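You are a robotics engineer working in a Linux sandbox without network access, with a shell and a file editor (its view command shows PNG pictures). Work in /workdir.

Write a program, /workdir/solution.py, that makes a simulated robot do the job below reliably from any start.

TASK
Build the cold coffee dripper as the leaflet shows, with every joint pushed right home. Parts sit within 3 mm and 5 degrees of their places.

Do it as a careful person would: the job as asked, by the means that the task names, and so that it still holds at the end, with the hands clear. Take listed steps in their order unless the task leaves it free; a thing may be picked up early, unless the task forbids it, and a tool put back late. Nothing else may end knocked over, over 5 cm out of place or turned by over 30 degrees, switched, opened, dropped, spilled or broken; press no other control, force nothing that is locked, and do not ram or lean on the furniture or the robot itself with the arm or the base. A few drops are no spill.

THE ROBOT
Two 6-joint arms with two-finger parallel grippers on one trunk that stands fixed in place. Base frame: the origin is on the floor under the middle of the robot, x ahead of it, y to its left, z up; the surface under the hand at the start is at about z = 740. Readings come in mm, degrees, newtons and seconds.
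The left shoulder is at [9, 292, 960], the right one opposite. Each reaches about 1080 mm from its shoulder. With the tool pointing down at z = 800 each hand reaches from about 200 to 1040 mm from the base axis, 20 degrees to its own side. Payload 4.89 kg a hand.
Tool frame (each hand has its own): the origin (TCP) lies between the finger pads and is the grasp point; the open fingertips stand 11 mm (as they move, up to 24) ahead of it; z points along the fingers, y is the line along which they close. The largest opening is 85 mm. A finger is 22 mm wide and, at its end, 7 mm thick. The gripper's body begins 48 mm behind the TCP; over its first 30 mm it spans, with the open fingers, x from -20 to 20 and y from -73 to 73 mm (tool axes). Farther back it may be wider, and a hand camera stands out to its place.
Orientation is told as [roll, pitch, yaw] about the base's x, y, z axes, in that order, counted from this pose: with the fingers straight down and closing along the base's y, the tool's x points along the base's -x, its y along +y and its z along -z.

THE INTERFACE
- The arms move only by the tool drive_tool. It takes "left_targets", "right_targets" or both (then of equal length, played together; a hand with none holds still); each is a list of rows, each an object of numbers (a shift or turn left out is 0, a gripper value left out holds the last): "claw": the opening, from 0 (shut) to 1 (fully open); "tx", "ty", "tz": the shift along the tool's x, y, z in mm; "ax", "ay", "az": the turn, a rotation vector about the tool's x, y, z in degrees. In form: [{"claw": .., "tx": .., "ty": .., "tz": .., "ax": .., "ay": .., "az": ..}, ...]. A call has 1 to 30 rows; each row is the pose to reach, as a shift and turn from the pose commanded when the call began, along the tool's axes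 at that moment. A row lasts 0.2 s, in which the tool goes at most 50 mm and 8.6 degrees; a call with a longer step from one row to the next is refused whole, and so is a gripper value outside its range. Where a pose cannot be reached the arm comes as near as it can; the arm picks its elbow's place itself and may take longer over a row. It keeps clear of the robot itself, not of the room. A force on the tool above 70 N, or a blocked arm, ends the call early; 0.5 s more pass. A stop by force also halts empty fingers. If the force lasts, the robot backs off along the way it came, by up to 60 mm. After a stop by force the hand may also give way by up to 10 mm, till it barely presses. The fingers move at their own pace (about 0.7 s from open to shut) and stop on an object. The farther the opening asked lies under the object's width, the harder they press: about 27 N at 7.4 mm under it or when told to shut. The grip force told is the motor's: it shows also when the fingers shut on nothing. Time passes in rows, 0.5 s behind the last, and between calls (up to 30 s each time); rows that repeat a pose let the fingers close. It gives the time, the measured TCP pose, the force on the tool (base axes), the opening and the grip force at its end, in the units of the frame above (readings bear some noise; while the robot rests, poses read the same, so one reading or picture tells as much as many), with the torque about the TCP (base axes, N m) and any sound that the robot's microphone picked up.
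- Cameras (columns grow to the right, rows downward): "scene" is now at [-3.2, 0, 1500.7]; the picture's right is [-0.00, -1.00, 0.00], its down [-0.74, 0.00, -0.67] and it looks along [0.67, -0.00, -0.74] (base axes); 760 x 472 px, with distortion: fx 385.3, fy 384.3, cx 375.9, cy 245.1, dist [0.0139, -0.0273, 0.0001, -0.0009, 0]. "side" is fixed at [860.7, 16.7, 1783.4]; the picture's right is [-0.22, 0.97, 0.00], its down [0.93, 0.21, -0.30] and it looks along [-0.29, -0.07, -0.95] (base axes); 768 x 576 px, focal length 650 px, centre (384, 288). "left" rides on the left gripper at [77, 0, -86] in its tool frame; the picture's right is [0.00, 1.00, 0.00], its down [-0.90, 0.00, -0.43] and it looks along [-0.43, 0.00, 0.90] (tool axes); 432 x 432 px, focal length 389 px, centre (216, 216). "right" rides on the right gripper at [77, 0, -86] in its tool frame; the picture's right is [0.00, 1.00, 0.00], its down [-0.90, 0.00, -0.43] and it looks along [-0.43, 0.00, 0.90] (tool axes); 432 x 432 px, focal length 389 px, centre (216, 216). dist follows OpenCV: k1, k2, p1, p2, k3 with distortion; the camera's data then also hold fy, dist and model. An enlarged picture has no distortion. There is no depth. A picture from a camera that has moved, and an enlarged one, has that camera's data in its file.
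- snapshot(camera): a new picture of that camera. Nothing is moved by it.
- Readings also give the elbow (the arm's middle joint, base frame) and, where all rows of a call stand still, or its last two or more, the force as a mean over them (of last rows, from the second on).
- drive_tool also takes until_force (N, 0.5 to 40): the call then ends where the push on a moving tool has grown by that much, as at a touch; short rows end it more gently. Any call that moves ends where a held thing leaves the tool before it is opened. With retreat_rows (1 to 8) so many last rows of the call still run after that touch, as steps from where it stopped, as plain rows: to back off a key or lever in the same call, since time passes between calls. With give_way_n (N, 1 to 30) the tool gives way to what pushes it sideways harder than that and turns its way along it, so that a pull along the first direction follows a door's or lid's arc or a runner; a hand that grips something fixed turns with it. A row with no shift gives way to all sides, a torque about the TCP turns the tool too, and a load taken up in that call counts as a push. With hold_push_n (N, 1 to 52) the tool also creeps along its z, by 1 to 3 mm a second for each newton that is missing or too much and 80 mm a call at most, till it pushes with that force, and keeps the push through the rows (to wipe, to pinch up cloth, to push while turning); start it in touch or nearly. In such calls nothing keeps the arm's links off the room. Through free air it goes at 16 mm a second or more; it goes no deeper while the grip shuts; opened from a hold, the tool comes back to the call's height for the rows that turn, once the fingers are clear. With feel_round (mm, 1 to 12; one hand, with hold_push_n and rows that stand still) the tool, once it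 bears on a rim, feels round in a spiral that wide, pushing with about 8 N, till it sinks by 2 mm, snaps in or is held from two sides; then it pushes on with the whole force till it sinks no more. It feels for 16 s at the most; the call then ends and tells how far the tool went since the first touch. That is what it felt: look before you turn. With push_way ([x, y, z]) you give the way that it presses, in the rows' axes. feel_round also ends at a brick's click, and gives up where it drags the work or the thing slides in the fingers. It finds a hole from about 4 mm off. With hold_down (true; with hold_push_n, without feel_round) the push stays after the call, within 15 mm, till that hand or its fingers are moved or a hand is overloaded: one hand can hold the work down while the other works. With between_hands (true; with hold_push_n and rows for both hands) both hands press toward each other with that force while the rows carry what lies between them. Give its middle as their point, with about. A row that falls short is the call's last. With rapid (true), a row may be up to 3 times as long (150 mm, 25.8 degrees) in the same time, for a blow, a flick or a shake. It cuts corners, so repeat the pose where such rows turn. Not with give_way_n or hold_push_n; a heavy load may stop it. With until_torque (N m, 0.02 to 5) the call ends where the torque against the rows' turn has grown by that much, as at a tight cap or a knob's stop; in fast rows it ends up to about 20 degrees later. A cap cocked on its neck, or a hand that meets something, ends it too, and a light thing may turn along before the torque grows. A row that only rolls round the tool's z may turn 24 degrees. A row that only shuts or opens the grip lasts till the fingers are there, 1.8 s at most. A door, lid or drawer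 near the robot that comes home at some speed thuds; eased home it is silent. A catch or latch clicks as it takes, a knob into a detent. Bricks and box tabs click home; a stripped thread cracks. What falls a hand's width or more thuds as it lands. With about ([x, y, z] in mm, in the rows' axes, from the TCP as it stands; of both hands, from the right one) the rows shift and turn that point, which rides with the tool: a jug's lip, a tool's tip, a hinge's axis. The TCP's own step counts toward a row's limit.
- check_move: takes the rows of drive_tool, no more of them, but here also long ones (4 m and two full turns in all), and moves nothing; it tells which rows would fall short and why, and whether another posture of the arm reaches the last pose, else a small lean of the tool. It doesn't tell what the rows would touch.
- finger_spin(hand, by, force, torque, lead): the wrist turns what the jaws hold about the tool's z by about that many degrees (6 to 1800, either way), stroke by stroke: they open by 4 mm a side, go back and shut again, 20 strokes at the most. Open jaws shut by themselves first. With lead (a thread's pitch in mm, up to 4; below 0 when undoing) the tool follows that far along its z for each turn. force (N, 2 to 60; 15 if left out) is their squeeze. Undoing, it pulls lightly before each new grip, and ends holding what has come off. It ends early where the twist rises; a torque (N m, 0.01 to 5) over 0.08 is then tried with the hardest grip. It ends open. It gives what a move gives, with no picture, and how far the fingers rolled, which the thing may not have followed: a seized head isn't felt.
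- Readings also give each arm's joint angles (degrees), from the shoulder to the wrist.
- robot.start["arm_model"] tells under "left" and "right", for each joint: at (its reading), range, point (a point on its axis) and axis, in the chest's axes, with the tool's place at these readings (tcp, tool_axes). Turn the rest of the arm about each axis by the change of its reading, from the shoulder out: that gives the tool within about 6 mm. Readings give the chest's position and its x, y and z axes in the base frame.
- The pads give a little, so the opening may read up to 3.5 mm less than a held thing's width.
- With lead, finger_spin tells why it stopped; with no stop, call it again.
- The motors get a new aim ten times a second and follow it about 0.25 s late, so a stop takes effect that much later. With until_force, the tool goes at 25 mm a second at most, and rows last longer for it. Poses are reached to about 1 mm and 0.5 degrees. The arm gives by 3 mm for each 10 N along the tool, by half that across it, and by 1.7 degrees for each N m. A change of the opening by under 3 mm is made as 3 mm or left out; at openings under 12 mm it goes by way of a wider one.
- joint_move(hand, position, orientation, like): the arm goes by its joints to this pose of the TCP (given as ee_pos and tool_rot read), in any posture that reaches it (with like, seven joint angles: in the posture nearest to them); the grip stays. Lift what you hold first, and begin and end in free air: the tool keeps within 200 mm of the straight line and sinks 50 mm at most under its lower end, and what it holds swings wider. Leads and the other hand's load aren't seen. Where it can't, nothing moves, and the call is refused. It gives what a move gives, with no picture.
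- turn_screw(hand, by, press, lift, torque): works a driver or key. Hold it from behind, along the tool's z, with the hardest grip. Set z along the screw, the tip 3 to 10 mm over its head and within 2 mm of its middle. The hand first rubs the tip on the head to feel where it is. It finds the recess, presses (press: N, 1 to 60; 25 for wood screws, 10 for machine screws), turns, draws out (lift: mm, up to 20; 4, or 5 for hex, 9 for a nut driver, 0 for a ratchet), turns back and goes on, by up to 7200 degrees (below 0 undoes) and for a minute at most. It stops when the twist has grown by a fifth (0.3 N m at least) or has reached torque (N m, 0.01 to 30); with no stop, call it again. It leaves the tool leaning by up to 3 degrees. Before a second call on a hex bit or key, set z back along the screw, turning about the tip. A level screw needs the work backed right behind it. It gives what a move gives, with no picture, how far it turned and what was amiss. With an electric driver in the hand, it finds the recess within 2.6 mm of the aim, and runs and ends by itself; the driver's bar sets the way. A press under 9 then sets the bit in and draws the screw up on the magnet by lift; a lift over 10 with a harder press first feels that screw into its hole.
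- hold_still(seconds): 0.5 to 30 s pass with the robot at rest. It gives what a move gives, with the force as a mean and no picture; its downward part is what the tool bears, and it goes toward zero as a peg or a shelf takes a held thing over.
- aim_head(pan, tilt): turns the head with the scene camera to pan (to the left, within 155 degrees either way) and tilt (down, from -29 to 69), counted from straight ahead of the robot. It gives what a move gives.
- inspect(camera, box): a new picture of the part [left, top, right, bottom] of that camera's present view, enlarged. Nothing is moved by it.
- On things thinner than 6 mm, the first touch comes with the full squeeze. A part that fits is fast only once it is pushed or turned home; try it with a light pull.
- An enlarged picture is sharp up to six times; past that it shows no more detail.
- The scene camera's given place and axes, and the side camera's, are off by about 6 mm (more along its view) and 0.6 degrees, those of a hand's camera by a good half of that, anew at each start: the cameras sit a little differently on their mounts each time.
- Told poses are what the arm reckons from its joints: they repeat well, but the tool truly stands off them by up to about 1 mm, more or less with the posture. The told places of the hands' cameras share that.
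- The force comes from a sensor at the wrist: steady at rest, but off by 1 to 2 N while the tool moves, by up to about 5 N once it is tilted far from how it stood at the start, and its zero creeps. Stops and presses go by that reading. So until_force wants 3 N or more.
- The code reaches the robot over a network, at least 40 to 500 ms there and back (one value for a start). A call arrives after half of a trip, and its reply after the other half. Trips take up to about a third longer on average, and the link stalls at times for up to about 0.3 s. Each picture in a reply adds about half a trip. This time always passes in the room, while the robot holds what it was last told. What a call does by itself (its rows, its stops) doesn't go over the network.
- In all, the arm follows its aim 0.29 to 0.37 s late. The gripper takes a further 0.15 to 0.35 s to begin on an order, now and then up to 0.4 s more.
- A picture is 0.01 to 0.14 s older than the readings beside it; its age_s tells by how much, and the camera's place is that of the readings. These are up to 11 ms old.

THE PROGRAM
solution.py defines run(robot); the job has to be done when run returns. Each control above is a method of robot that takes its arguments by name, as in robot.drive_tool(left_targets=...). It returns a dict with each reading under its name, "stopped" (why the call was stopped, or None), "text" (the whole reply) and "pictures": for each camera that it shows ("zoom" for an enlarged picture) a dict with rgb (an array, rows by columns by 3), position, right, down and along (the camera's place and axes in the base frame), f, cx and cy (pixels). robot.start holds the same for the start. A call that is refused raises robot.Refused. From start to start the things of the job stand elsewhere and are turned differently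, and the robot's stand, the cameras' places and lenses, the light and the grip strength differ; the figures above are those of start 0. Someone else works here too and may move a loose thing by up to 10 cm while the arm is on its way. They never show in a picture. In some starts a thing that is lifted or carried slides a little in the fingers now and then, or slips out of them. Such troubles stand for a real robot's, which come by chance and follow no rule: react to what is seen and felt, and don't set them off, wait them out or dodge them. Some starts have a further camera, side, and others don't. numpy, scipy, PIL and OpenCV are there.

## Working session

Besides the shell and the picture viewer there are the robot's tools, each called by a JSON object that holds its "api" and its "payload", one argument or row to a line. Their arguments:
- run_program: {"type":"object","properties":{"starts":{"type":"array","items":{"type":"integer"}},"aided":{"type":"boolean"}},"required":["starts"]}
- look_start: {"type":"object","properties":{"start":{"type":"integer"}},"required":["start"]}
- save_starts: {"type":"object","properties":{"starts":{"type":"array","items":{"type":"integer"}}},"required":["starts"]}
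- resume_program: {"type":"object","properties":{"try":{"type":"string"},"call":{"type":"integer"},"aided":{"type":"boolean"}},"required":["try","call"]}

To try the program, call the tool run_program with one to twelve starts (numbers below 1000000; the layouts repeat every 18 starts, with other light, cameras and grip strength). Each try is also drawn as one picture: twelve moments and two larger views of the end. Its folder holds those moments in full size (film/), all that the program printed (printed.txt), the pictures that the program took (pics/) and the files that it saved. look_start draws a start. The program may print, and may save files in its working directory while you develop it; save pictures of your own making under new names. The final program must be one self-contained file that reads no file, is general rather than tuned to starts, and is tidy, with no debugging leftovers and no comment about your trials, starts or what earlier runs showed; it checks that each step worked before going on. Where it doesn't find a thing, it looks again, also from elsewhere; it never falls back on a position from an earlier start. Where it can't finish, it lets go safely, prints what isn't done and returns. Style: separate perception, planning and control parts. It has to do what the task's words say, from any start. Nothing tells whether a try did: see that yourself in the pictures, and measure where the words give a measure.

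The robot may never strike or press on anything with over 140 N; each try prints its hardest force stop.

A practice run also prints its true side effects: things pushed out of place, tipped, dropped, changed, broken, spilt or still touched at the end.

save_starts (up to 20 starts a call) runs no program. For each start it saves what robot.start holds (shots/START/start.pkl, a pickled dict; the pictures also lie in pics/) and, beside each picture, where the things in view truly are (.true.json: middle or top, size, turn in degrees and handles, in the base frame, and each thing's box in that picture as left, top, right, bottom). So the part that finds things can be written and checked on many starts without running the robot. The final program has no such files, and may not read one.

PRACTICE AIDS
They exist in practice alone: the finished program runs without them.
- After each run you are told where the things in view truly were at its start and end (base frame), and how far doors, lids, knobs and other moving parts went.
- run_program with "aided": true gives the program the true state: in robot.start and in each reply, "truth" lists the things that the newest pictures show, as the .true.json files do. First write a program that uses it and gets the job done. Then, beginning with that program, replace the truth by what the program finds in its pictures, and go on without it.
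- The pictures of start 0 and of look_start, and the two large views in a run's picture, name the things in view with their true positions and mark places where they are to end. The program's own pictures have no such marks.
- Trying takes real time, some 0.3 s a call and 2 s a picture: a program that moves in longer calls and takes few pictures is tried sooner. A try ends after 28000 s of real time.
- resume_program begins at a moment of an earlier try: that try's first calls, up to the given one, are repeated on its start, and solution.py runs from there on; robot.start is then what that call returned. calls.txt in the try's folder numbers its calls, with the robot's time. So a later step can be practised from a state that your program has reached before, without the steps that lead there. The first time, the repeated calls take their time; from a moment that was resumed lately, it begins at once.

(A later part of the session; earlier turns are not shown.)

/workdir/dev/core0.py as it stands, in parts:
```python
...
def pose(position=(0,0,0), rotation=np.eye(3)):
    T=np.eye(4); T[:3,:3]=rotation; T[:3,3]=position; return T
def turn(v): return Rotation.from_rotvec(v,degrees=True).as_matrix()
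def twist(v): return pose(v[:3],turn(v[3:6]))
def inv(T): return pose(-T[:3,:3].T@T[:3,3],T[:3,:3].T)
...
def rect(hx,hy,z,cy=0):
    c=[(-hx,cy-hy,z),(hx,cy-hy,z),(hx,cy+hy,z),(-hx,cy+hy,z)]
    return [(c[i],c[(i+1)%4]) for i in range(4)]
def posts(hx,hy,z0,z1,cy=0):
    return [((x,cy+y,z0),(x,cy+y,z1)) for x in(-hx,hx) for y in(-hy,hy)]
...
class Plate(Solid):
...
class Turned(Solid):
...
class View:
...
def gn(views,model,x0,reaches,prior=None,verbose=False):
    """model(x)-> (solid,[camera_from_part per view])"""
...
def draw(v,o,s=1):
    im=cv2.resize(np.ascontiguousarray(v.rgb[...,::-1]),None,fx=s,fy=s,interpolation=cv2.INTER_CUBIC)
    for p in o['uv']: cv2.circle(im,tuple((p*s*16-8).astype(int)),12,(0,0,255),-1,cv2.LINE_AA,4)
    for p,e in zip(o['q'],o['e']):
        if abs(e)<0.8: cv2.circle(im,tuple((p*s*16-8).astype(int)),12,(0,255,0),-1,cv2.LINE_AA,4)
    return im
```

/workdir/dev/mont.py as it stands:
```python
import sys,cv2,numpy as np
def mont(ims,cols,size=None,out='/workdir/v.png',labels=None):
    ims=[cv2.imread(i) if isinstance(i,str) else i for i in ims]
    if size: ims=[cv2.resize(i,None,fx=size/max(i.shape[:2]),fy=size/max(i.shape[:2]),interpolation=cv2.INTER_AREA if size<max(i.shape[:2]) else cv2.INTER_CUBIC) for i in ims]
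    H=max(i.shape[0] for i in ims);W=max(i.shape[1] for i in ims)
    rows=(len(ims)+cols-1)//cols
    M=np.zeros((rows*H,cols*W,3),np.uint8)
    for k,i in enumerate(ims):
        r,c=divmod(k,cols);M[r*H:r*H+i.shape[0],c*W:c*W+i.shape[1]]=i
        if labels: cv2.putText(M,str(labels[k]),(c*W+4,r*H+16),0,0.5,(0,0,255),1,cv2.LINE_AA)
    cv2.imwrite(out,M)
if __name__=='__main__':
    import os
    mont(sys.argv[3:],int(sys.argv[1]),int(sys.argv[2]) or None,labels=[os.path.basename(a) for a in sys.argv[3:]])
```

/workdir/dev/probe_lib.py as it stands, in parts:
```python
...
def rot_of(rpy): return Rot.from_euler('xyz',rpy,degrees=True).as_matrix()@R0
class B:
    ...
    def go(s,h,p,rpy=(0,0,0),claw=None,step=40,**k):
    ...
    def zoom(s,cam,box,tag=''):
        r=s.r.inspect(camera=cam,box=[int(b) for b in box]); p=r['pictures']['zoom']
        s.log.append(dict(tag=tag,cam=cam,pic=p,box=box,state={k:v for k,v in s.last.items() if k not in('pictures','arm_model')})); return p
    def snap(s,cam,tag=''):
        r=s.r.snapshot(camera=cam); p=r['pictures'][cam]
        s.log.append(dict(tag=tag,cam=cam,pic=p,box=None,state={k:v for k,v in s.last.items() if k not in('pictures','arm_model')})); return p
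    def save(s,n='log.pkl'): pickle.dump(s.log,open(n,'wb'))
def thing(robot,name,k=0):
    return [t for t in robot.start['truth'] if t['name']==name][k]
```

View /workdir/v.png

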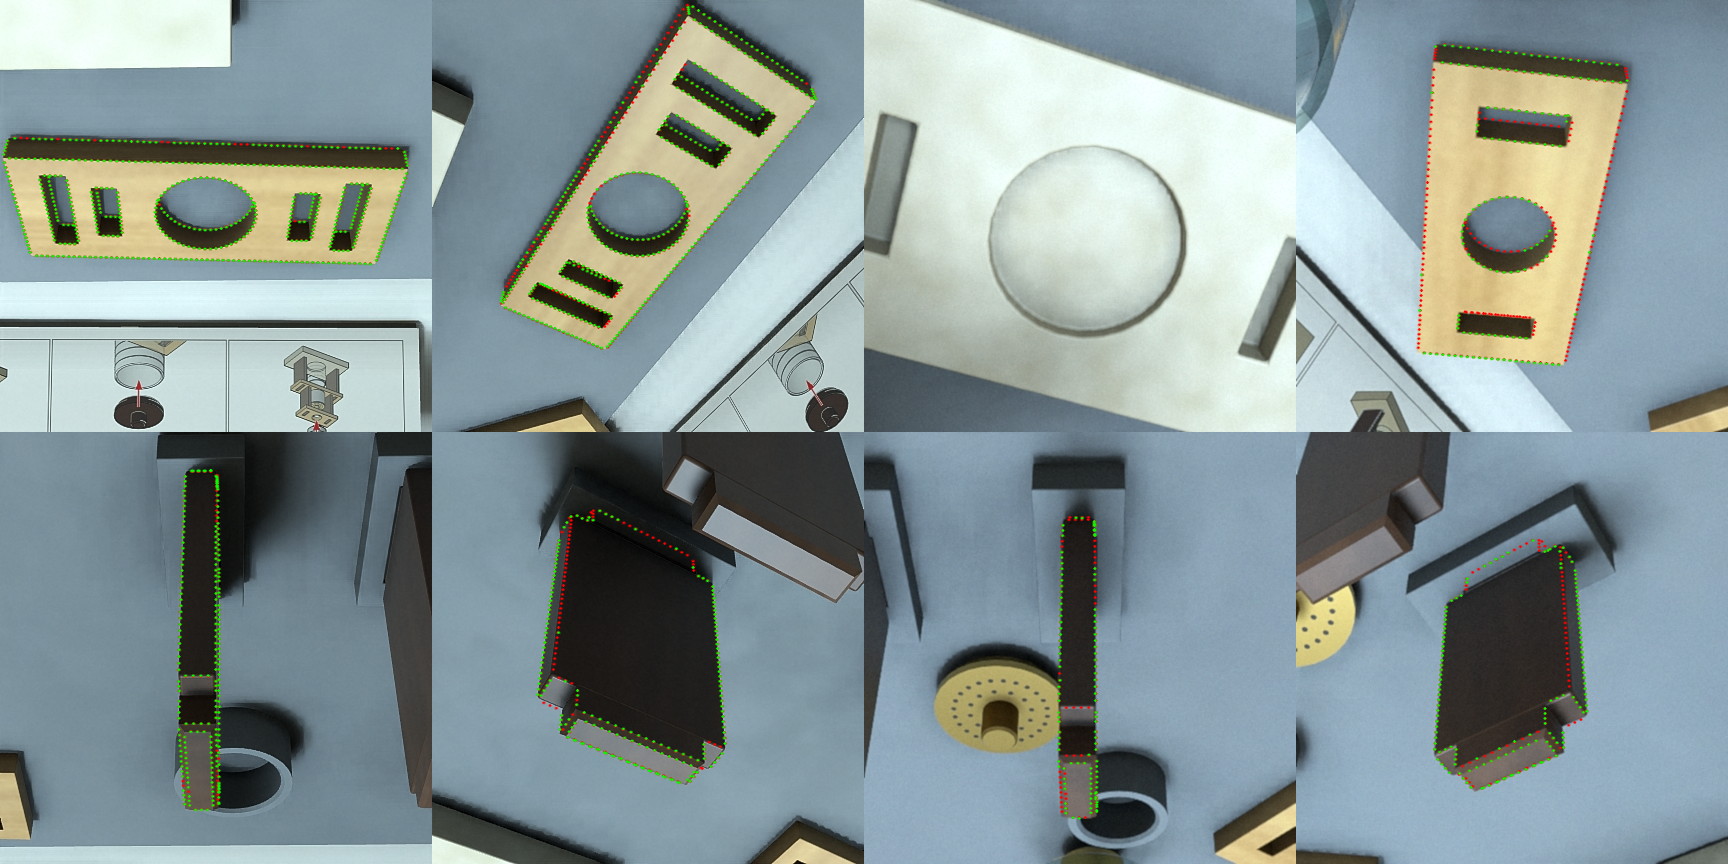

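View /workdir/v2.png

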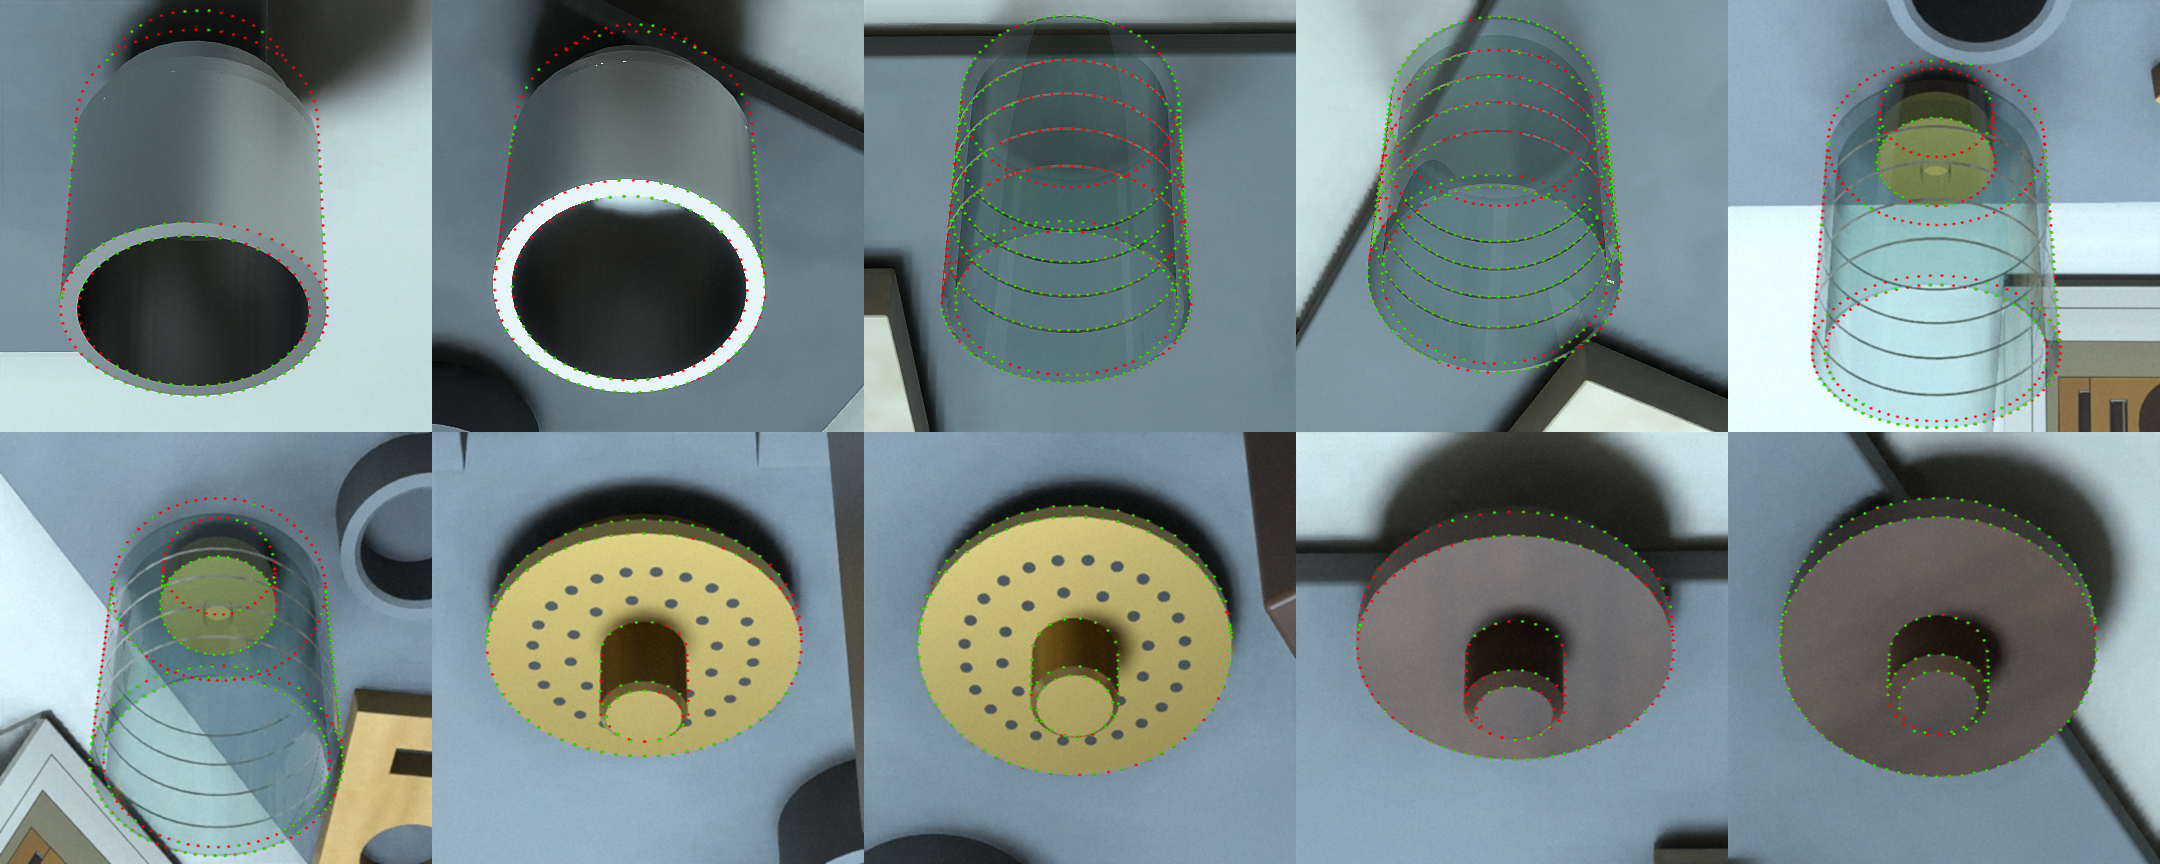

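```bash
cd /workdir; cat dev/probe_lib.py > solution.py; cat >> solution.py <<'E'
def run(robot):
    b=B(robot)
    T=lambda n,k=0: np.array(thing(robot,n,k)['centre'])
    b.go('right',[560,-450,1050])
    for p,rpy in (([640,20,950],(0,0,90)),([600,100,900],(0,0,0))):
        b.go('left',p,rpy)
        for k in range(3):
            b.last=robot.hold_still(seconds=0.5); print('  hold',b.last['left_ee_pos'],b.last['left_tool_rot'],b.last['left_contact_force'])
        for k in range(3):
            b.go('left',p,rpy)
            b.last=robot.hold_still(seconds=0.5); print('  hold',b.last['left_ee_pos'],b.last['left_tool_rot'])
        for k in range(3):
            b.last=robot.drive_tool(left_targets=[{'tx':0.3}]*3); print('  tx.3',b.last['left_ee_pos'],b.last['left_tool_rot'])
    def camR(along,down):
        along=np.array(along,float);down=np.array(down,float)
        C=np.array([np.cross(down,along),down,along]).T
        M=np.array([[0,1,0],[-0.902,0,-0.431],[-0.431,0,0.902]]).T
        u,_,vt=np.linalg.svd(C@M.T);return u@vt
    for h,o,L in (('left','right',[('filter cup',800,0,0.5,0),('coffee beaker',808,0,0.55,0),('tall upright',848,90,0.55,0)]),
                  ('right','left',[('drip tank',822,0,0.55,0),('drip spreader',786,0,0,1),('drip tank lid',789,0,0,1),('short upright',836,90,0.4,0)])):
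        sg=1 if h=='left' else -1
        b.go(h,[560,sg*300,1000])
        R=camR([0,sg,0],[1,0,0])
        eye=np.array([560,-sg*100,960])
        b.go(o,[560,-sg*300,1000],(0,0,0),claw=1)
        b.go(o,eye-R@[77,0,-86],R)
        for n,z,yaw,claw,small in L:
            t=T(n)
            b.go(h,[t[0],t[1],960],(0,0,yaw*(1 if 'upright' not in n else -sg*1)+1),claw=0.45 if small else 1)
            rp=b.last[h+'_tool_rot'];rp=(0,0,yaw*-sg+1)
            b.go(h,[t[0],t[1],z],rp,step=20)
            b.last=robot.drive_tool(**{h+'_targets':[{'claw':0}]}); print(n,b.last[h+'_width'],b.last[h+'_finger_force'],b.last[h+'_contact_force'],b.last[h+'_ee_pos'])
            b.go(h,[t[0],t[1],z+20],rp,step=5)
            b.go(h,[t[0],t[1],1000],rp)
            b.go(h,[560,sg*110,960+z-750-25],rp);b.last=robot.hold_still(seconds=1);print('weight',b.last[h+'_contact_force'],b.last[h+'_width'],b.last[h+'_finger_force'])
            b.snap(h,n+' own');b.zoom(o,[136,136,296,296],n+' side')
            b.go(h,[t[0],t[1],1000],rp)
            b.go(h,[t[0],t[1],z+25],rp)
            r=b.go(h,[t[0],t[1],z-3],rp,step=3,until_force=5);print(r['text'][:150])
            b.last=robot.drive_tool(**{h+'_targets':[{'claw':0.45 if small else 1}]})
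            b.go(h,[t[0],t[1],1000],rp)
        b.go(o,[560,-sg*300,1000],(0,0,0),claw=1)
    b.save()
E
```

```text
(no output)
```

{"api": "run_program", "payload": {
  "starts": [0],
  "aided": true
}}

```text
start 0: the program ran to its end; ended at 219 s after 133 calls; force stops 0; side effects: none; picture: runs/005_start0/film.png
truly, at the start (base frame, mm): dripper base middle [645.0, -47.0, 761.0], turned -89.0 degrees; coffee beaker middle [528.0, 95.0, 786.0], turned 42.0 degrees; tall upright middle [610.0, 203.0, 807.0], turned -89.0 degrees; tall upright middle [609.0, 273.0, 807.0], turned -89.0 degrees; wide plank middle [773.0, 33.0, 756.0], turned 88.0 degrees; short upright middle [619.0, -297.0, 801.0], turned -89.0 degrees; short upright middle [620.0, -367.0, 801.0], turned -89.0 degrees; narrow plank middle [801.0, -168.0, 756.0], turned 54.0 degrees; filter cup middle [735.0, 330.0, 782.0], turned 111.0 degrees; drip spreader middle [692.0, -327.0, 762.0], turned -111.0 degrees; drip tank middle [804.0, -290.0, 792.0], turned 56.0 degrees; drip tank lid middle [523.0, -167.0, 763.0], turned -178.0 degrees; coffee dripper parts board middle [675.0, -46.0, 756.0], turned -89.0 degrees
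truly, at the end (base frame, mm): dripper base middle [645.0, -47.0, 761.0], turned -89.0 degrees; coffee beaker middle [616.0, 125.0, 786.0], turned 44.0 degrees; tall upright middle [610.0, 203.0, 807.0], turned -89.0 degrees; tall upright middle [609.0, 273.0, 807.0], turned -89.0 degrees; wide plank middle [773.0, 33.0, 756.0], turned 88.0 degrees; short upright middle [619.0, -297.0, 801.0], turned -89.0 degrees; short upright middle [620.0, -367.0, 801.0], turned -89.0 degrees; narrow plank middle [801.0, -168.0, 756.0], turned 54.0 degrees; filter cup middle [733.0, 331.0, 782.0], turned 106.0 degrees; drip spreader middle [692.0, -327.0, 762.0], turned -111.0 degrees; drip tank middle [803.0, -290.0, 792.0], turned 55.0 degrees; drip tank lid middle [523.0, -167.0, 763.0], turned -178.0 degrees; coffee dripper parts board middle [675.0, -46.0, 756.0], turned -89.0 degrees
0.1  0.2] F [-0.4, 0.2, 0.0] w 17.9 None [] 176.7
right go [ 523. -167. 1000.] err [-0.6 -0.9 -0.1] [ 0.  -0.1  0.2] F [-0.5, 0.0, -0.4] w 17.9 None [] 178.6
right go [ 560 -110  974] err [-0.4  0.4  0.7] [ 0.  -0.2 -0.3] F [-0.2, -0.6, -0.3] w 17.9 None [] 179.8
weight [-0.5, -0.5, -0.1] 17.9 26.6
right go [ 523. -167. 1000.] err [-0.2 -0.2  0.3] [0.2 0.1 0.1] F [-0.5, -0.1, -0.2] w 17.9 None [] 182.8
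right go [ 523. -167.  814.] err [ 0.1 -0.8 -0.5] [0.  0.  0.2] F [0.1, -0.4, 0.0] w 17.9 None [] 184.5
right go [ 523. -167.  786.] err [ 0.4 -0.1  3.8] [ 0.   0.  -0.3] F [-0.4, 0.1, 1.1] w 17.9 stopped in row 10 (right hand): the force on the tool changed by as much as was asked; the commanded pose now lies on the row's line, as far along as the tool got [] 187.4
time_s: 187.4
left_ee_pos: [592.1, -10.8, 960.0]
left_tool_rot: [-89.9, 0.4, -25.5]
left_contact_force: [-3.7, -0.3, -0.4]
left_wrist_torque: [0.14, -
right go [ 523. -167. 1000.] err [-0.7  0.6  0.2] [-0.2 -0.2 -0. ] F [0.0, -0.2, -0.1] w 38.9 None [] 190.8
right go [ 619. -297.  960.] err [ 0.6  0.3 -1.3] [0.09 0.3  0.4 ] F [-0.2, 0.0, 0.2] w 85.1 None [] 194.1
right go [ 619. -297.  836.] err [-0.2  0.   0.3] [ 0.1 -0.1 -0.2] F [0.1, 0.1, 0.3] w 85.1 None [] 196.3
short upright 44.0 27.1 [-0.1, -0.1, 0.3] [618.7, -297.0, 836.3]
right go [ 619. -297.  856.] err [0.8 0.2 0.4] [ 0.1 -0.2 -0.2] F [-0.2, -0.1, -0.3] w 44.0 None [] 200.0
right go [ 619. -297. 1000.] err [0.4 0.7 0.2] [-0.31  0.29  0.3 ] F [0.0, -0.2, -0.2] w 44.0 None [] 201.5
right go [ 560 -110 1021] err [ 0.5  0.2 -0.3] [-0.   0.1 -0.2] F [0.4, -0.3, -0.1] w 44.0 None [] 203.4
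weight [0.4, -0.5, -0.3] 44.0 26.8
right go [ 619. -297. 1000.] err [-0.3 -0.4  0.4] [ 0.   0.  -0.2] F [-0.2, -0.1, 0.0] w 44.0 None [] 207.0
right go [ 619. -297.  861.] err [ 0.6  0.7 -0.5] [0.  0.  0.3] F [-0.1, -0.3, -0.2] w 44.0 None [] 208.6
right go [ 619. -297.  833.] err [0.1 0.  3.3] [ 0.  -0.1 -0.2] F [0.0, 0.1, 1.3] w 44.0 stopped in row 10 (right hand): the force on the tool changed by as much as was asked; the commanded pose now lies on the row's line, as far along as the tool got [] 211.5
time_s: 211.5
left_ee_pos: [592.1, -10.7, 960.0]
left_tool_rot: [-89.9, 0.4, -25.5]
left_contact_force: [-3.6, -0.9, -0.1]
left_wrist_torque: [0.18, -
right go [ 619. -297. 1000.] err [-0.2  0.   0.3] [0.  0.  0.3] F [-0.1, -0.3, 0.6] w 85.1 None [] 215.3
left go [ 560  300 1000] err [-0.3  0.1  0.4] [-0.1 -0.1 -0. ] F [0.0, -1.1, 0.0] w 84.8 None [] 218.8
```

```bash
cd /workdir; head -32 runs/005_start0/printed.txt; grep -E "^(filter|coffee|tall|drip|short|weight)" runs/005_start0/printed.txt; cat > dev/t2.py <<'E'
import pickle,numpy as np,sys,cv2
sys.path.insert(0,'dev')
from mont import mont
L=pickle.load(open('runs/005_start0/log.pkl','rb'))
for name,tag in (('v','own'),('v2','side')):
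    E=[(i,e) for i,e in enumerate(L) if e['tag'].endswith(tag)]
    mont([e['pic']['rgb'][...,::-1].copy() if tag=='own' else np.rot90(e['pic']['rgb'][...,::-1],1 if e['cam']=='left' else -1).copy() for i,e in E],4,out=f'{name}.png',labels=[i for i,e in E])
E
python3 dev/t2.py
```

```text
right go [ 560 -450 1050] err [0.2 0.  0.1] [ 0.1 -0.1 -0.1] F [-0.4, -0.1, -0.2] w 85.1 None [] 1.1
left go [640  20 950] err [-0.3 -0.2  0.4] [ 0.1  0.2 -0.2] F [-0.1, 0.1, 0.1] w 85.1 None [] 4.5
  hold [639.5, 20.0, 950.2] [0.2, -0.1, 89.7] [0.1, 0.1, 0.1]
  hold [639.5, 19.9, 950.2] [0.2, -0.1, 89.7] [0.1, 0.2, 0.4]
  hold [639.5, 19.9, 950.2] [0.2, -0.1, 89.7] [0.1, 0.4, 0.2]
left go [640  20 950] err [0.7 0.  0. ] [ 0.1 -0.3  0.3] F [-0.6, -0.2, 0.1] w 85.1 None [] 8.7
  hold [640.7, 19.9, 950.1] [-0.3, -0.1, 90.3]
left go [640  20 950] err [-0.2  0.   0.4] [-0.3  0.  -0.1] F [-0.4, -0.6, 0.0] w 85.1 None [] 10.8
  hold [639.8, 19.8, 950.3] [0.0, 0.3, 89.8]
left go [640  20 950] err [ 0.   0.4 -0.7] [0.2 0.  0.3] F [-0.4, -0.2, -0.2] w 85.1 None [] 12.8
  hold [640.0, 20.4, 949.2] [0.0, -0.2, 90.3]
  tx.3 [640.0, 20.4, 949.2] [0.0, -0.2, 90.3]
  tx.3 [640.0, 20.4, 949.2] [0.0, -0.2, 90.3]
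  tx.3 [640.0, 19.5, 949.4] [0.0, -0.2, 90.3]
left go [600 100 900] err [0.2 0.2 0.1] [-0.4  0.   0. ] F [0.0, -0.4, 0.3] w 85.1 None [] 21.2
  hold [600.2, 100.1, 900.0] [-0.3, 0.1, 0.1] [-0.2, -0.5, 0.1]
  hold [600.2, 100.1, 900.1] [-0.3, 0.0, 0.1] [-0.2, -0.2, 0.2]
  hold [600.2, 100.1, 900.1] [-0.3, 0.0, 0.1] [-0.2, -0.2, 0.5]
left go [600 100 900] err [-0.7  0.   0.2] [ 0.2 -0.  -0.4] F [0.5, -0.5, 0.0] w 85.1 None [] 25.5
  hold [599.3, 100.0, 900.2] [0.2, 0.1, -0.4]
left go [600 100 900] err [0.4 0.  0. ] [0.2 0.1 0.1] F [0.3, -0.7, 0.5] w 85.1 None [] 27.5
  hold [600.3, 100.0, 900.1] [0.2, 0.0, 0.1]
left go [600 100 900] err [0.3 0.1 0.1] [-0.3 -0.   0.1] F [-0.2, 0.0, 0.6] w 85.1 None [] 29.6
  hold [600.3, 100.1, 900.1] [-0.3, 0.0, 0.1]
  tx.3 [600.3, 100.1, 900.1] [-0.3, 0.0, 0.1]
  tx.3 [599.4, 100.2, 900.2] [-0.3, 0.0, 0.1]
  tx.3 [599.4, 100.2, 900.1] [-0.3, 0.0, 0.1]
left go [ 560  300 1000] err [-0.6 -0.5  0. ] [-0.2 -0.2 -0. ] F [-0.2, -0.7, -0.1] w 85.1 None [] 36.6
right go [ 560 -300 1000] err [-0.4 -0.2 -0.2] [-0.2  0.  -0.1] F [0.2, -0.5, 0.0] w 85.1 None [] 38.1
right go [592.4  10.8 960. ] err [-0.9  0.3  1.4] [ 0.17 -0.36 -0.04] F [2.3, -1.4, 1.6] w 85.1 None [] 41.7
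left go [735. 330. 960.] err [-0.1  0.1 -0.1] [-0.01  0.4  -0.  ] F [-0.5, 0.0, 0.1] w 85.1 None [] 43.4
left go [735. 330. 800.] err [ 0.8  0.1 -0.5] [ 0.  -0.1  0. ] F [0.2, -0.8, 0.5] w 85.1 None [] 45.8
filter cup 50.7 27.0 [-0.3, -0.5, 1.1] [735.8, 330.1, 799.4]
weight [0.1, -0.1, -0.8] 50.7 26.8
coffee beaker 0.0 21.9 [-0.4, -0.3, 0.6] [528.0, 94.9, 807.8]
weight [-0.7, -1.1, 0.3] 0.0 21.9
tall upright 56.0 27.0 [-0.6, -0.6, 0.1] [609.4, 202.8, 848.2]
weight [0.0, 0.1, -0.7] 56.0 26.7
drip tank 57.1 26.5 [0.1, -0.5, 0.4] [804.2, -289.9, 822.0]
weight [0.3, -0.3, -1.4] 57.1 26.5
drip spreader 14.0 26.9 [0.2, -0.2, 0.2] [691.8, -327.1, 785.5]
weight [-0.2, -0.3, -0.3] 14.0 26.9
drip tank lid 17.9 27.0 [-0.4, -0.1, -0.2] [523.0, -166.8, 789.8]
weight [-0.5, -0.5, -0.1] 17.9 26.6
short upright 44.0 27.1 [-0.1, -0.1, 0.3] [618.7, -297.0, 836.3]
weight [0.4, -0.5, -0.3] 44.0 26.8
```

View /workdir/v.png

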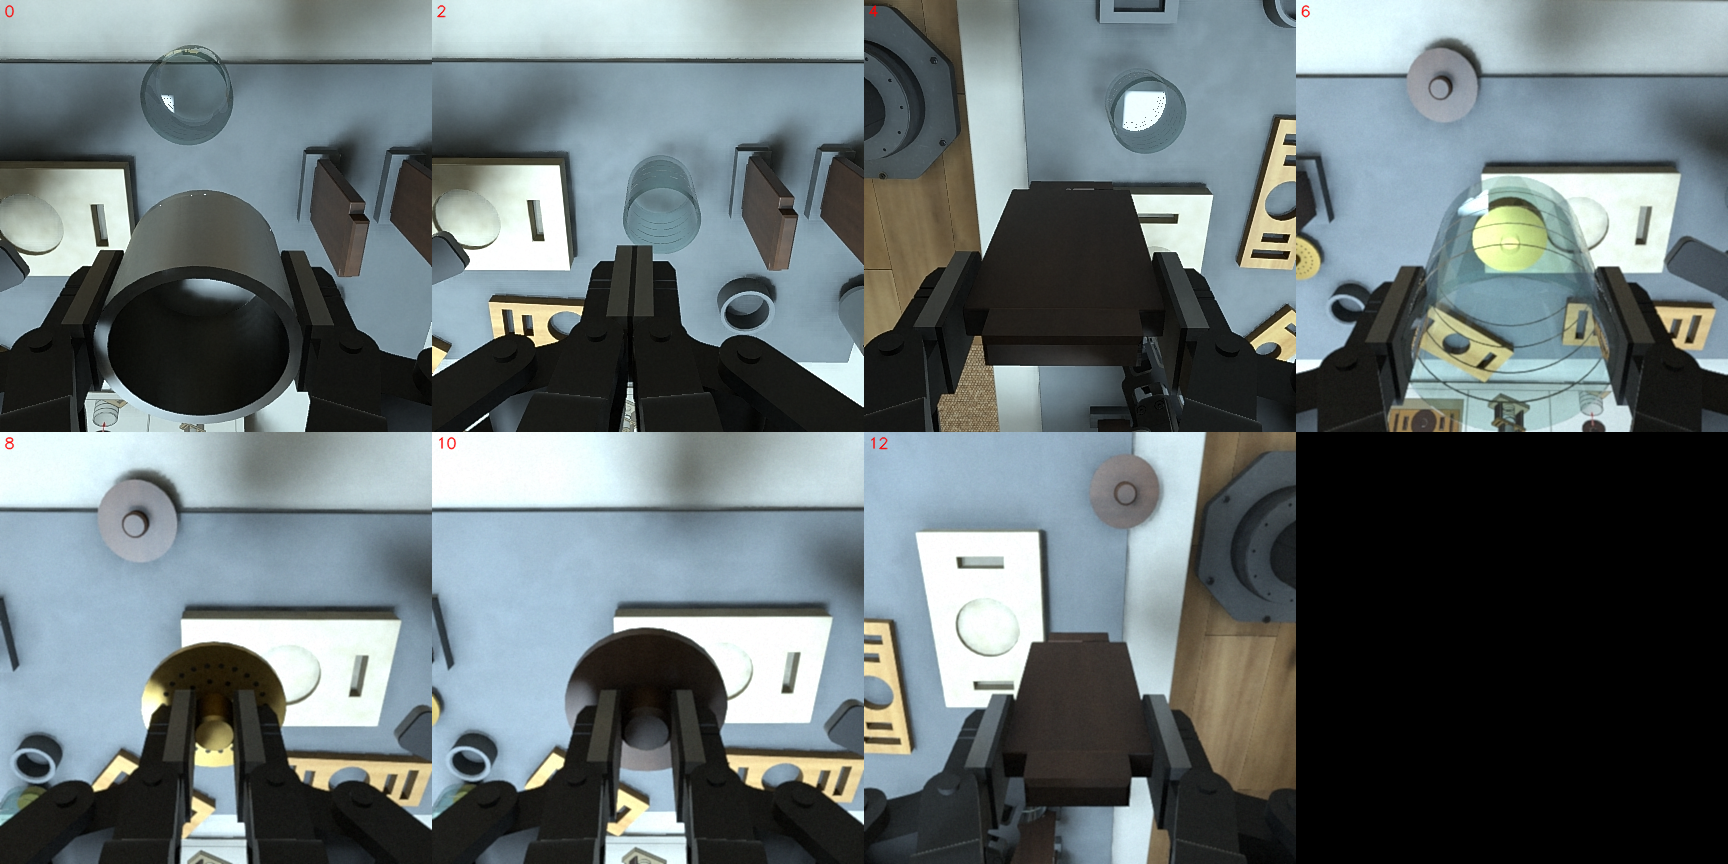

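View /workdir/v2.png

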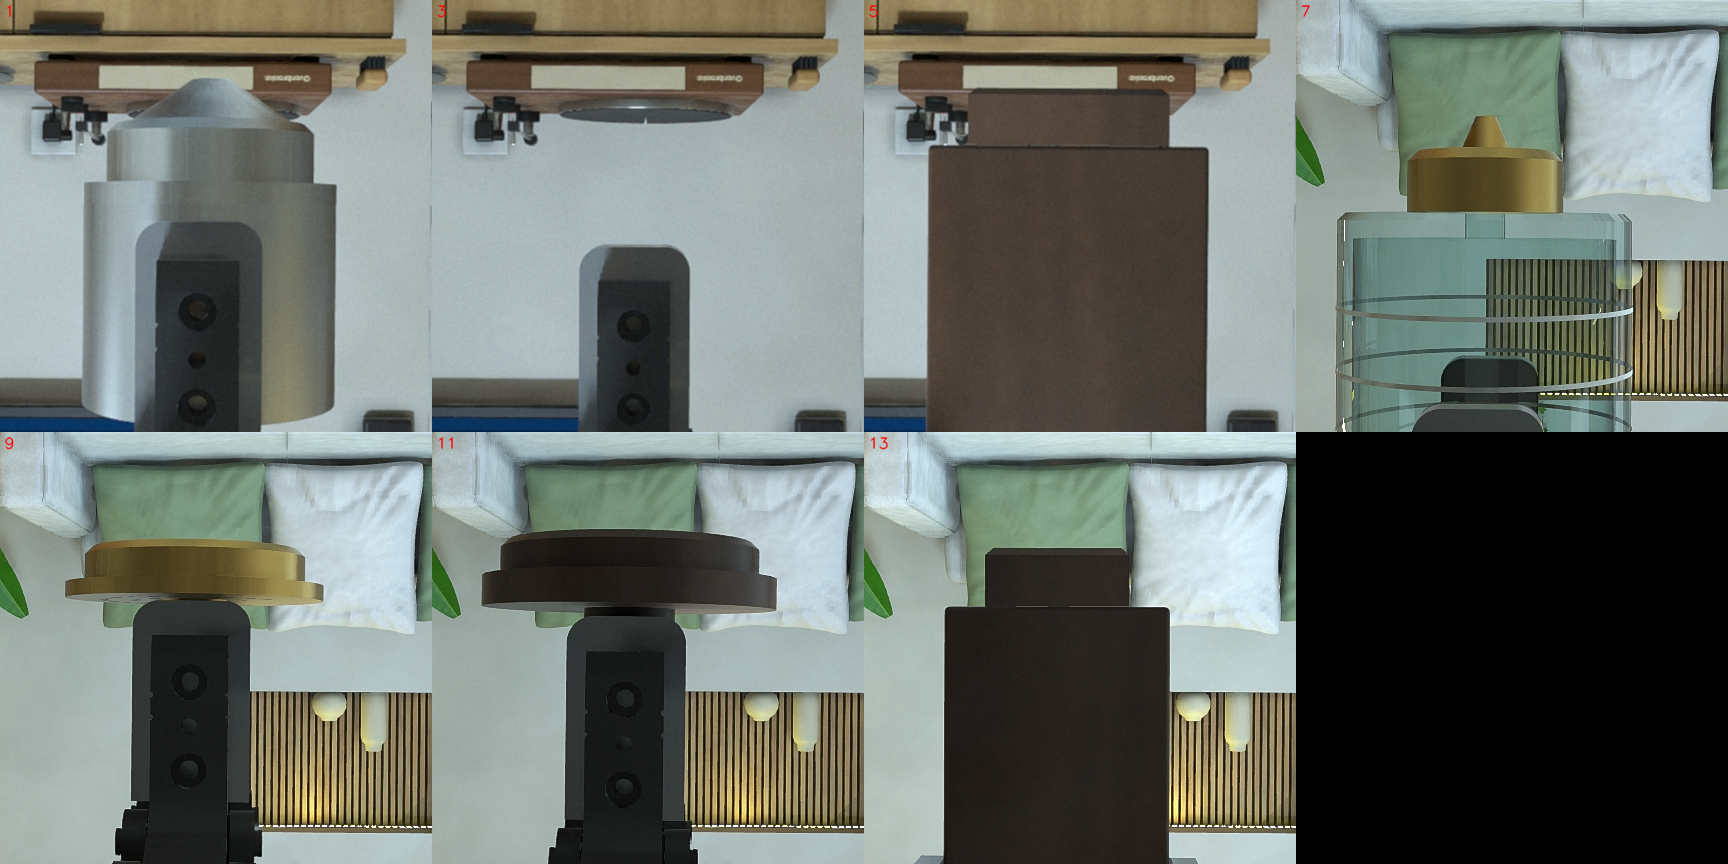

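```bash
cd /workdir; cat > dev/t5.py <<'E'
import pickle,sys
sys.path.insert(0,'dev')
from core0 import *
from mont import mont
from probe_lib import rot_of
from scipy.optimize import least_squares
np.set_printoptions(precision=2,suppress=True,linewidth=170)
L=pickle.load(open('runs/004_start0/log.pkl','rb'))
a=np.radians(25.5);MOUNT=pose([77,0,-86],np.array([[0,1,0],[-np.cos(a),0,-np.sin(a)],[-np.sin(a),0,np.cos(a)]]).T)
def log(T): return np.r_[T[:3,3],Rotation.from_matrix(T[:3,:3]).as_rotvec(degrees=True)]
tool=lambda e:pose(e['state'][e['cam']+'_ee_pos'],rot_of(e['state'][e['cam']+'_tool_rot']))
for h in('left','right'):
    E=[e for e in L if e['cam']==h];C=[View(e['pic']).told for e in E];T=[tool(e) for e in E]
    f=lambda x:np.concatenate([log(inv(t)@twist(x[:6])@c@inv(MOUNT@twist(x[6:])))*[1,1,1,3,3,3] for t,c in zip(T,C)])
    r=least_squares(f,np.zeros(12));print(h,r.x,r.fun.reshape(-1,6).std(0)/[1,1,1,3,3,3])
E=[e for e in L if e['tag']=='base' and e['cam']=='left'];V=[View(e['pic']) for e in E]
sol=Plate(52,88,22,30,6,[(62,20.5,5.5,14)])
for nm,K in (('cam',[v.told for v in V]),('tool',[tool(e)@MOUNT for e in E])):
    model=lambda x:(sol,[inv(k@twist(x[4:10]))@pose(x[:3],turn([0,0,x[3]])) for k in K])
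    x,o=gn(V,model,[645,-47,750,1,4,5,0,0,0,0],[8,5,3,2,2]);print(nm,x)
    Y=np.array([gn([v],lambda y:(sol,[M@twist([*y[:3],0,0,y[3]])]),np.zeros(4),[3,2,2])[0] for v,M in zip(V,model(x)[1])]);print(Y.std(0))
cal=pickle.load(open('dev/cal.pkl','rb'))
# rings and holders
L3=pickle.load(open('runs/003_start0/log.pkl','rb'))
Bd=pose([645,-47.4,750],turn([0,0,0.9]))
ims=[]
def meas(E,make,x0,sp,reach=[14,10,8,6,4,3,2]):
    V=[View(e['pic']) for e in E]
    model=lambda x:(make(*x[2:]),[inv(v.told@twist(cal[e['cam']]))@Bd@pose([x[0],x[1],0]) for v,e in zip(V,E)])
    x,o=gn(V,model,x0,reach,prior=sp);print(x);ims.extend(draw(v,a) for v,a in zip(V,o))
ring=lambda R,r,h:Turned([(R,0,h)],[(R,h),(r,h),(R,0)],(r,0))
meas([L[14],L3[-1]],ring,[85,250,26,21.5,23],[9,9,2,2,1],[25,20,14,10,8,6,4,3,2])
meas([L[44],L[49]],ring,[85,-250,20,16,23],[9,9,2,2,1],[25,20,14,10,8,6,4,3,2])
class Box(Solid):
    def __init__(s,a,b,h): s.a,s.b,s.h=a,b,h;s.lines=rect(a,b,h)+rect(a,b,0)+posts(a,b,0,h)
    def contains(s,P): return (abs(P[...,0])<s.a-.05)&(abs(P[...,1])<s.b-.05)&(P[...,2]<s.h-.05)
meas([L[43],L[45]],Box,[-30,-250,32,14,11],[2,2,3,3,3])
meas([L[13],L[15]],Box,[-30,250,32,14,11],[2,2,3,3,3])
E=[e for e in L if e['tag']=='drip tank'];V=[View(e['pic']) for e in E]
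mk=lambda z,a,b,c,d,f:Turned([(29,z,85)],[(29,85),(26,85),(29,z),(15.5,19),(29,a),(29,b),(29,c),(29,d),(26,f)],None,True)
x,o=gn(V,lambda x:(mk(*x[3:]),[inv(v.told@twist(cal['right']))@pose(x[:3]) for v in V]),[804.2,-290.3,750,20,37,49,61,73,24],[6,4,3,3,2],prior=[1,1,.01]+[2]*6);print(x);ims+=[draw(V[k],o[k]) for k in(1,2)]
mont(ims,5)
E
python3 dev/t5.py
```

```text
left [-1.34  0.95  0.67 -0.01  0.04 -0.01 -0.03  0.18 -0.11 -0.02 -0.04  0.06] [0.12 0.16 0.18 0.03 0.04 0.02]
right [-0.73  0.76  0.43  0.01  0.06  0.   -0.03  0.16  0.09  0.01 -0.02  0.07] [0.15 0.11 0.26 0.04 0.03 0.03]
cam [645.19 -47.89 749.43   0.91   3.98   4.99   0.55   0.06   0.06  -0.17]
[0.13 0.13 0.25 0.02]
tool [644.25 -46.95 749.25   0.9    4.9    4.7    0.82   0.01  -0.15  -0.16]
[0.14 0.07 0.3  0.02]
[ 97.58 257.6   24.02  23.74  22.03]
[  89.13 -248.1    22.45   11.55   22.5 ]
[ -29.47 -249.65   31.89   13.73   12.35]
[-30.61 249.5   31.89  13.9   12.32]
[ 804.25 -290.33  750.     21.61   38.47   50.47   62.51   74.58   24.99]
```

View /workdir/v.png

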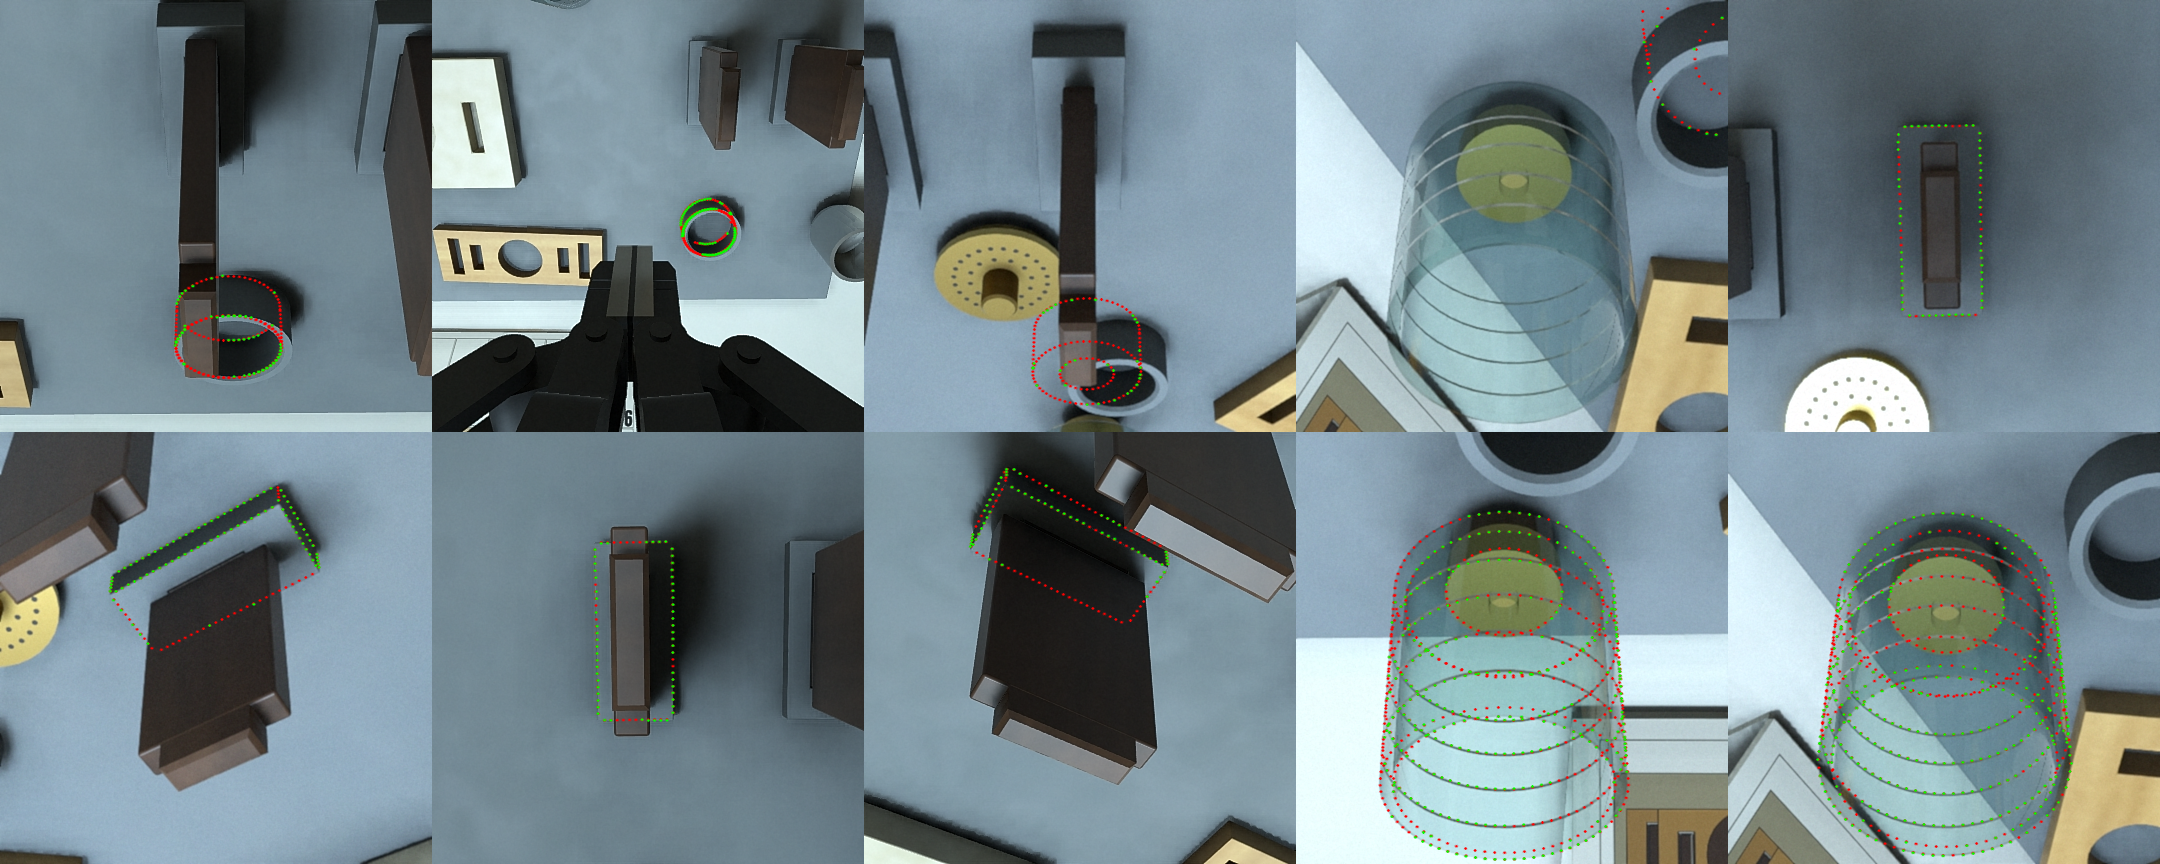

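```bash
cd /workdir; cat > dev/t6.py <<'E'
import pickle,sys,json
sys.path.insert(0,'dev')
from core0 import *
from mont import mont
np.set_printoptions(precision=2,suppress=True,linewidth=170)
L=pickle.load(open('runs/004_start0/log.pkl','rb'));cal=pickle.load(open('dev/cal.pkl','rb'))
L3=pickle.load(open('runs/003_start0/log.pkl','rb'))
Bd=pose([645,-47.4,750],turn([0,0,0.9]))
ims=[]
def meas(E,make,x0,sp,reach=[8,6,4,3,2]):
    V=[View(e['pic']) for e in E]
    model=lambda x:(make(*x[2:]),[inv(v.told@twist(cal[e['cam']]))@Bd@pose([x[0],x[1],0]) for v,e in zip(V,E)])
    x,o=gn(V,model,x0,reach,prior=sp);print(x);ims.extend(draw(v,a) for v,a in zip(V,o))
ring=lambda R,r,h:Turned([(R,0,h)],[(R,h),(r,h),(R,0)],(r,0))
meas([L[14],L3[-1]],ring,[100,260,26.5,21.6,23],[9,9,2,2,1])
meas([L[44],L[49]],ring,[100,-260,21,16,23],[9,9,2,2,1])
mont(ims,4)
# leaflet corners from the scene zoom of start 4
def ray(k,u,v):
    p=json.load(open(f'runs/002_start4/pics/00{k}_zoom.json'))
    d=np.array(p['along'])+np.array(p['right'])*(u-p['cx'])/p['f']+np.array(p['down'])*(v-p['cy'])/p['f'];return np.array(p['position']),d
for nm,k,u,v in (('BL',4,140,883-473),('BR',5,1372-760,908-473)):
    o,d=ray(k,u,v);print(nm,o+d*(744-o[2])/d[2])
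E
python3 dev/t6.py; cp runs/002_start4/pics/001_zoom.png v2.png; cat runs/002_start4/pics/001_zoom.json
```

```text
[ 99.56 259.7   26.68  21.68  21.76]
[  99.33 -261.13   23.08   17.63   22.83]
BL [811.34 251.7  744.  ]
BR [ 803.96 -171.92  744.  ]
{"position": [-7.6, 1.2, 1494.5], "right": [0.0161, -0.9999, 0.0], "down": [-0.7905, -0.0127, -0.6124], "along": [0.6123, 0.0099, -0.7906], "f": 1348.5, "cx": 401.1, "cy": 672.9, "age_s": 0.022}
```

View /workdir/v2.png

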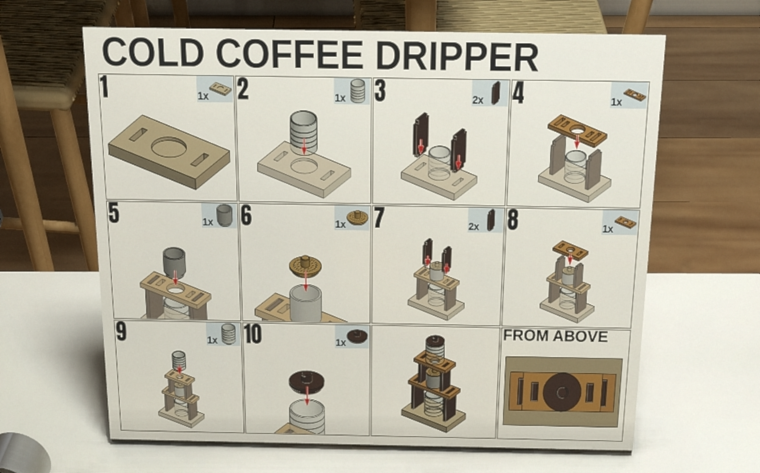

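```bash
cd /workdir; cat > dev/t7.py <<'E'
import json,numpy as np,cv2
np.set_printoptions(precision=1,suppress=True)
p=json.load(open('runs/002_start4/pics/001_zoom.json'));o=np.array(p['position'])
ray=lambda u,v:np.array(p['along'])+np.array(p['right'])*(u-p['cx'])/p['f']+np.array(p['down'])*(v-p['cy'])/p['f']
BL,BR=[o+ray(*q)*(744-o[2])/ray(*q)[2] for q in((109,438),(631,451))];w=np.linalg.norm(BL-BR);print(BL,BR,w)
a,b=ray(83,27),ray(665,35);a/=-a[2];b/=-b[2];s=w/np.linalg.norm(a-b);TL,TR=o+a*s,o+b*s;print(TL,TR,TL-BL,np.linalg.norm(TL-BL),np.degrees(np.arctan2((TL-BL)[0],(TL-BL)[2])))
Hh=np.linalg.norm(TL-BL)*420/w
H=cv2.getPerspectiveTransform(np.float32([[109,438],[631,451],[83,27],[665,35]]),np.float32([[210,0],[-210,0],[210,Hh],[-210,Hh]]))
print(cv2.perspectiveTransform(np.float32([[[99,73],[650,81],[120,430],[621,442],[235,75],[372,77],[510,79],[107,199],[114,318]]]),H))
E
python3 dev/t7.py
```

```text
[811.6 252.2 744. ] [ 803.1 -171.2  744. ] 423.46774132242393
[ 963.8  249.  1005.2] [ 958.9 -174.4 1005.2] [152.2  -3.1 261.2] 302.28841474716364 30.227005237677457
[[[ 200.3  269.5]
  [-201.9  269.6]
  [ 200.6    6.7]
  [-201.5    7. ]
  [  99.9  269.5]
  [  -0.5  269.5]
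  [-100.9  269.6]
  [ 199.9  182.3]
  [ 200.    94.6]]]
```

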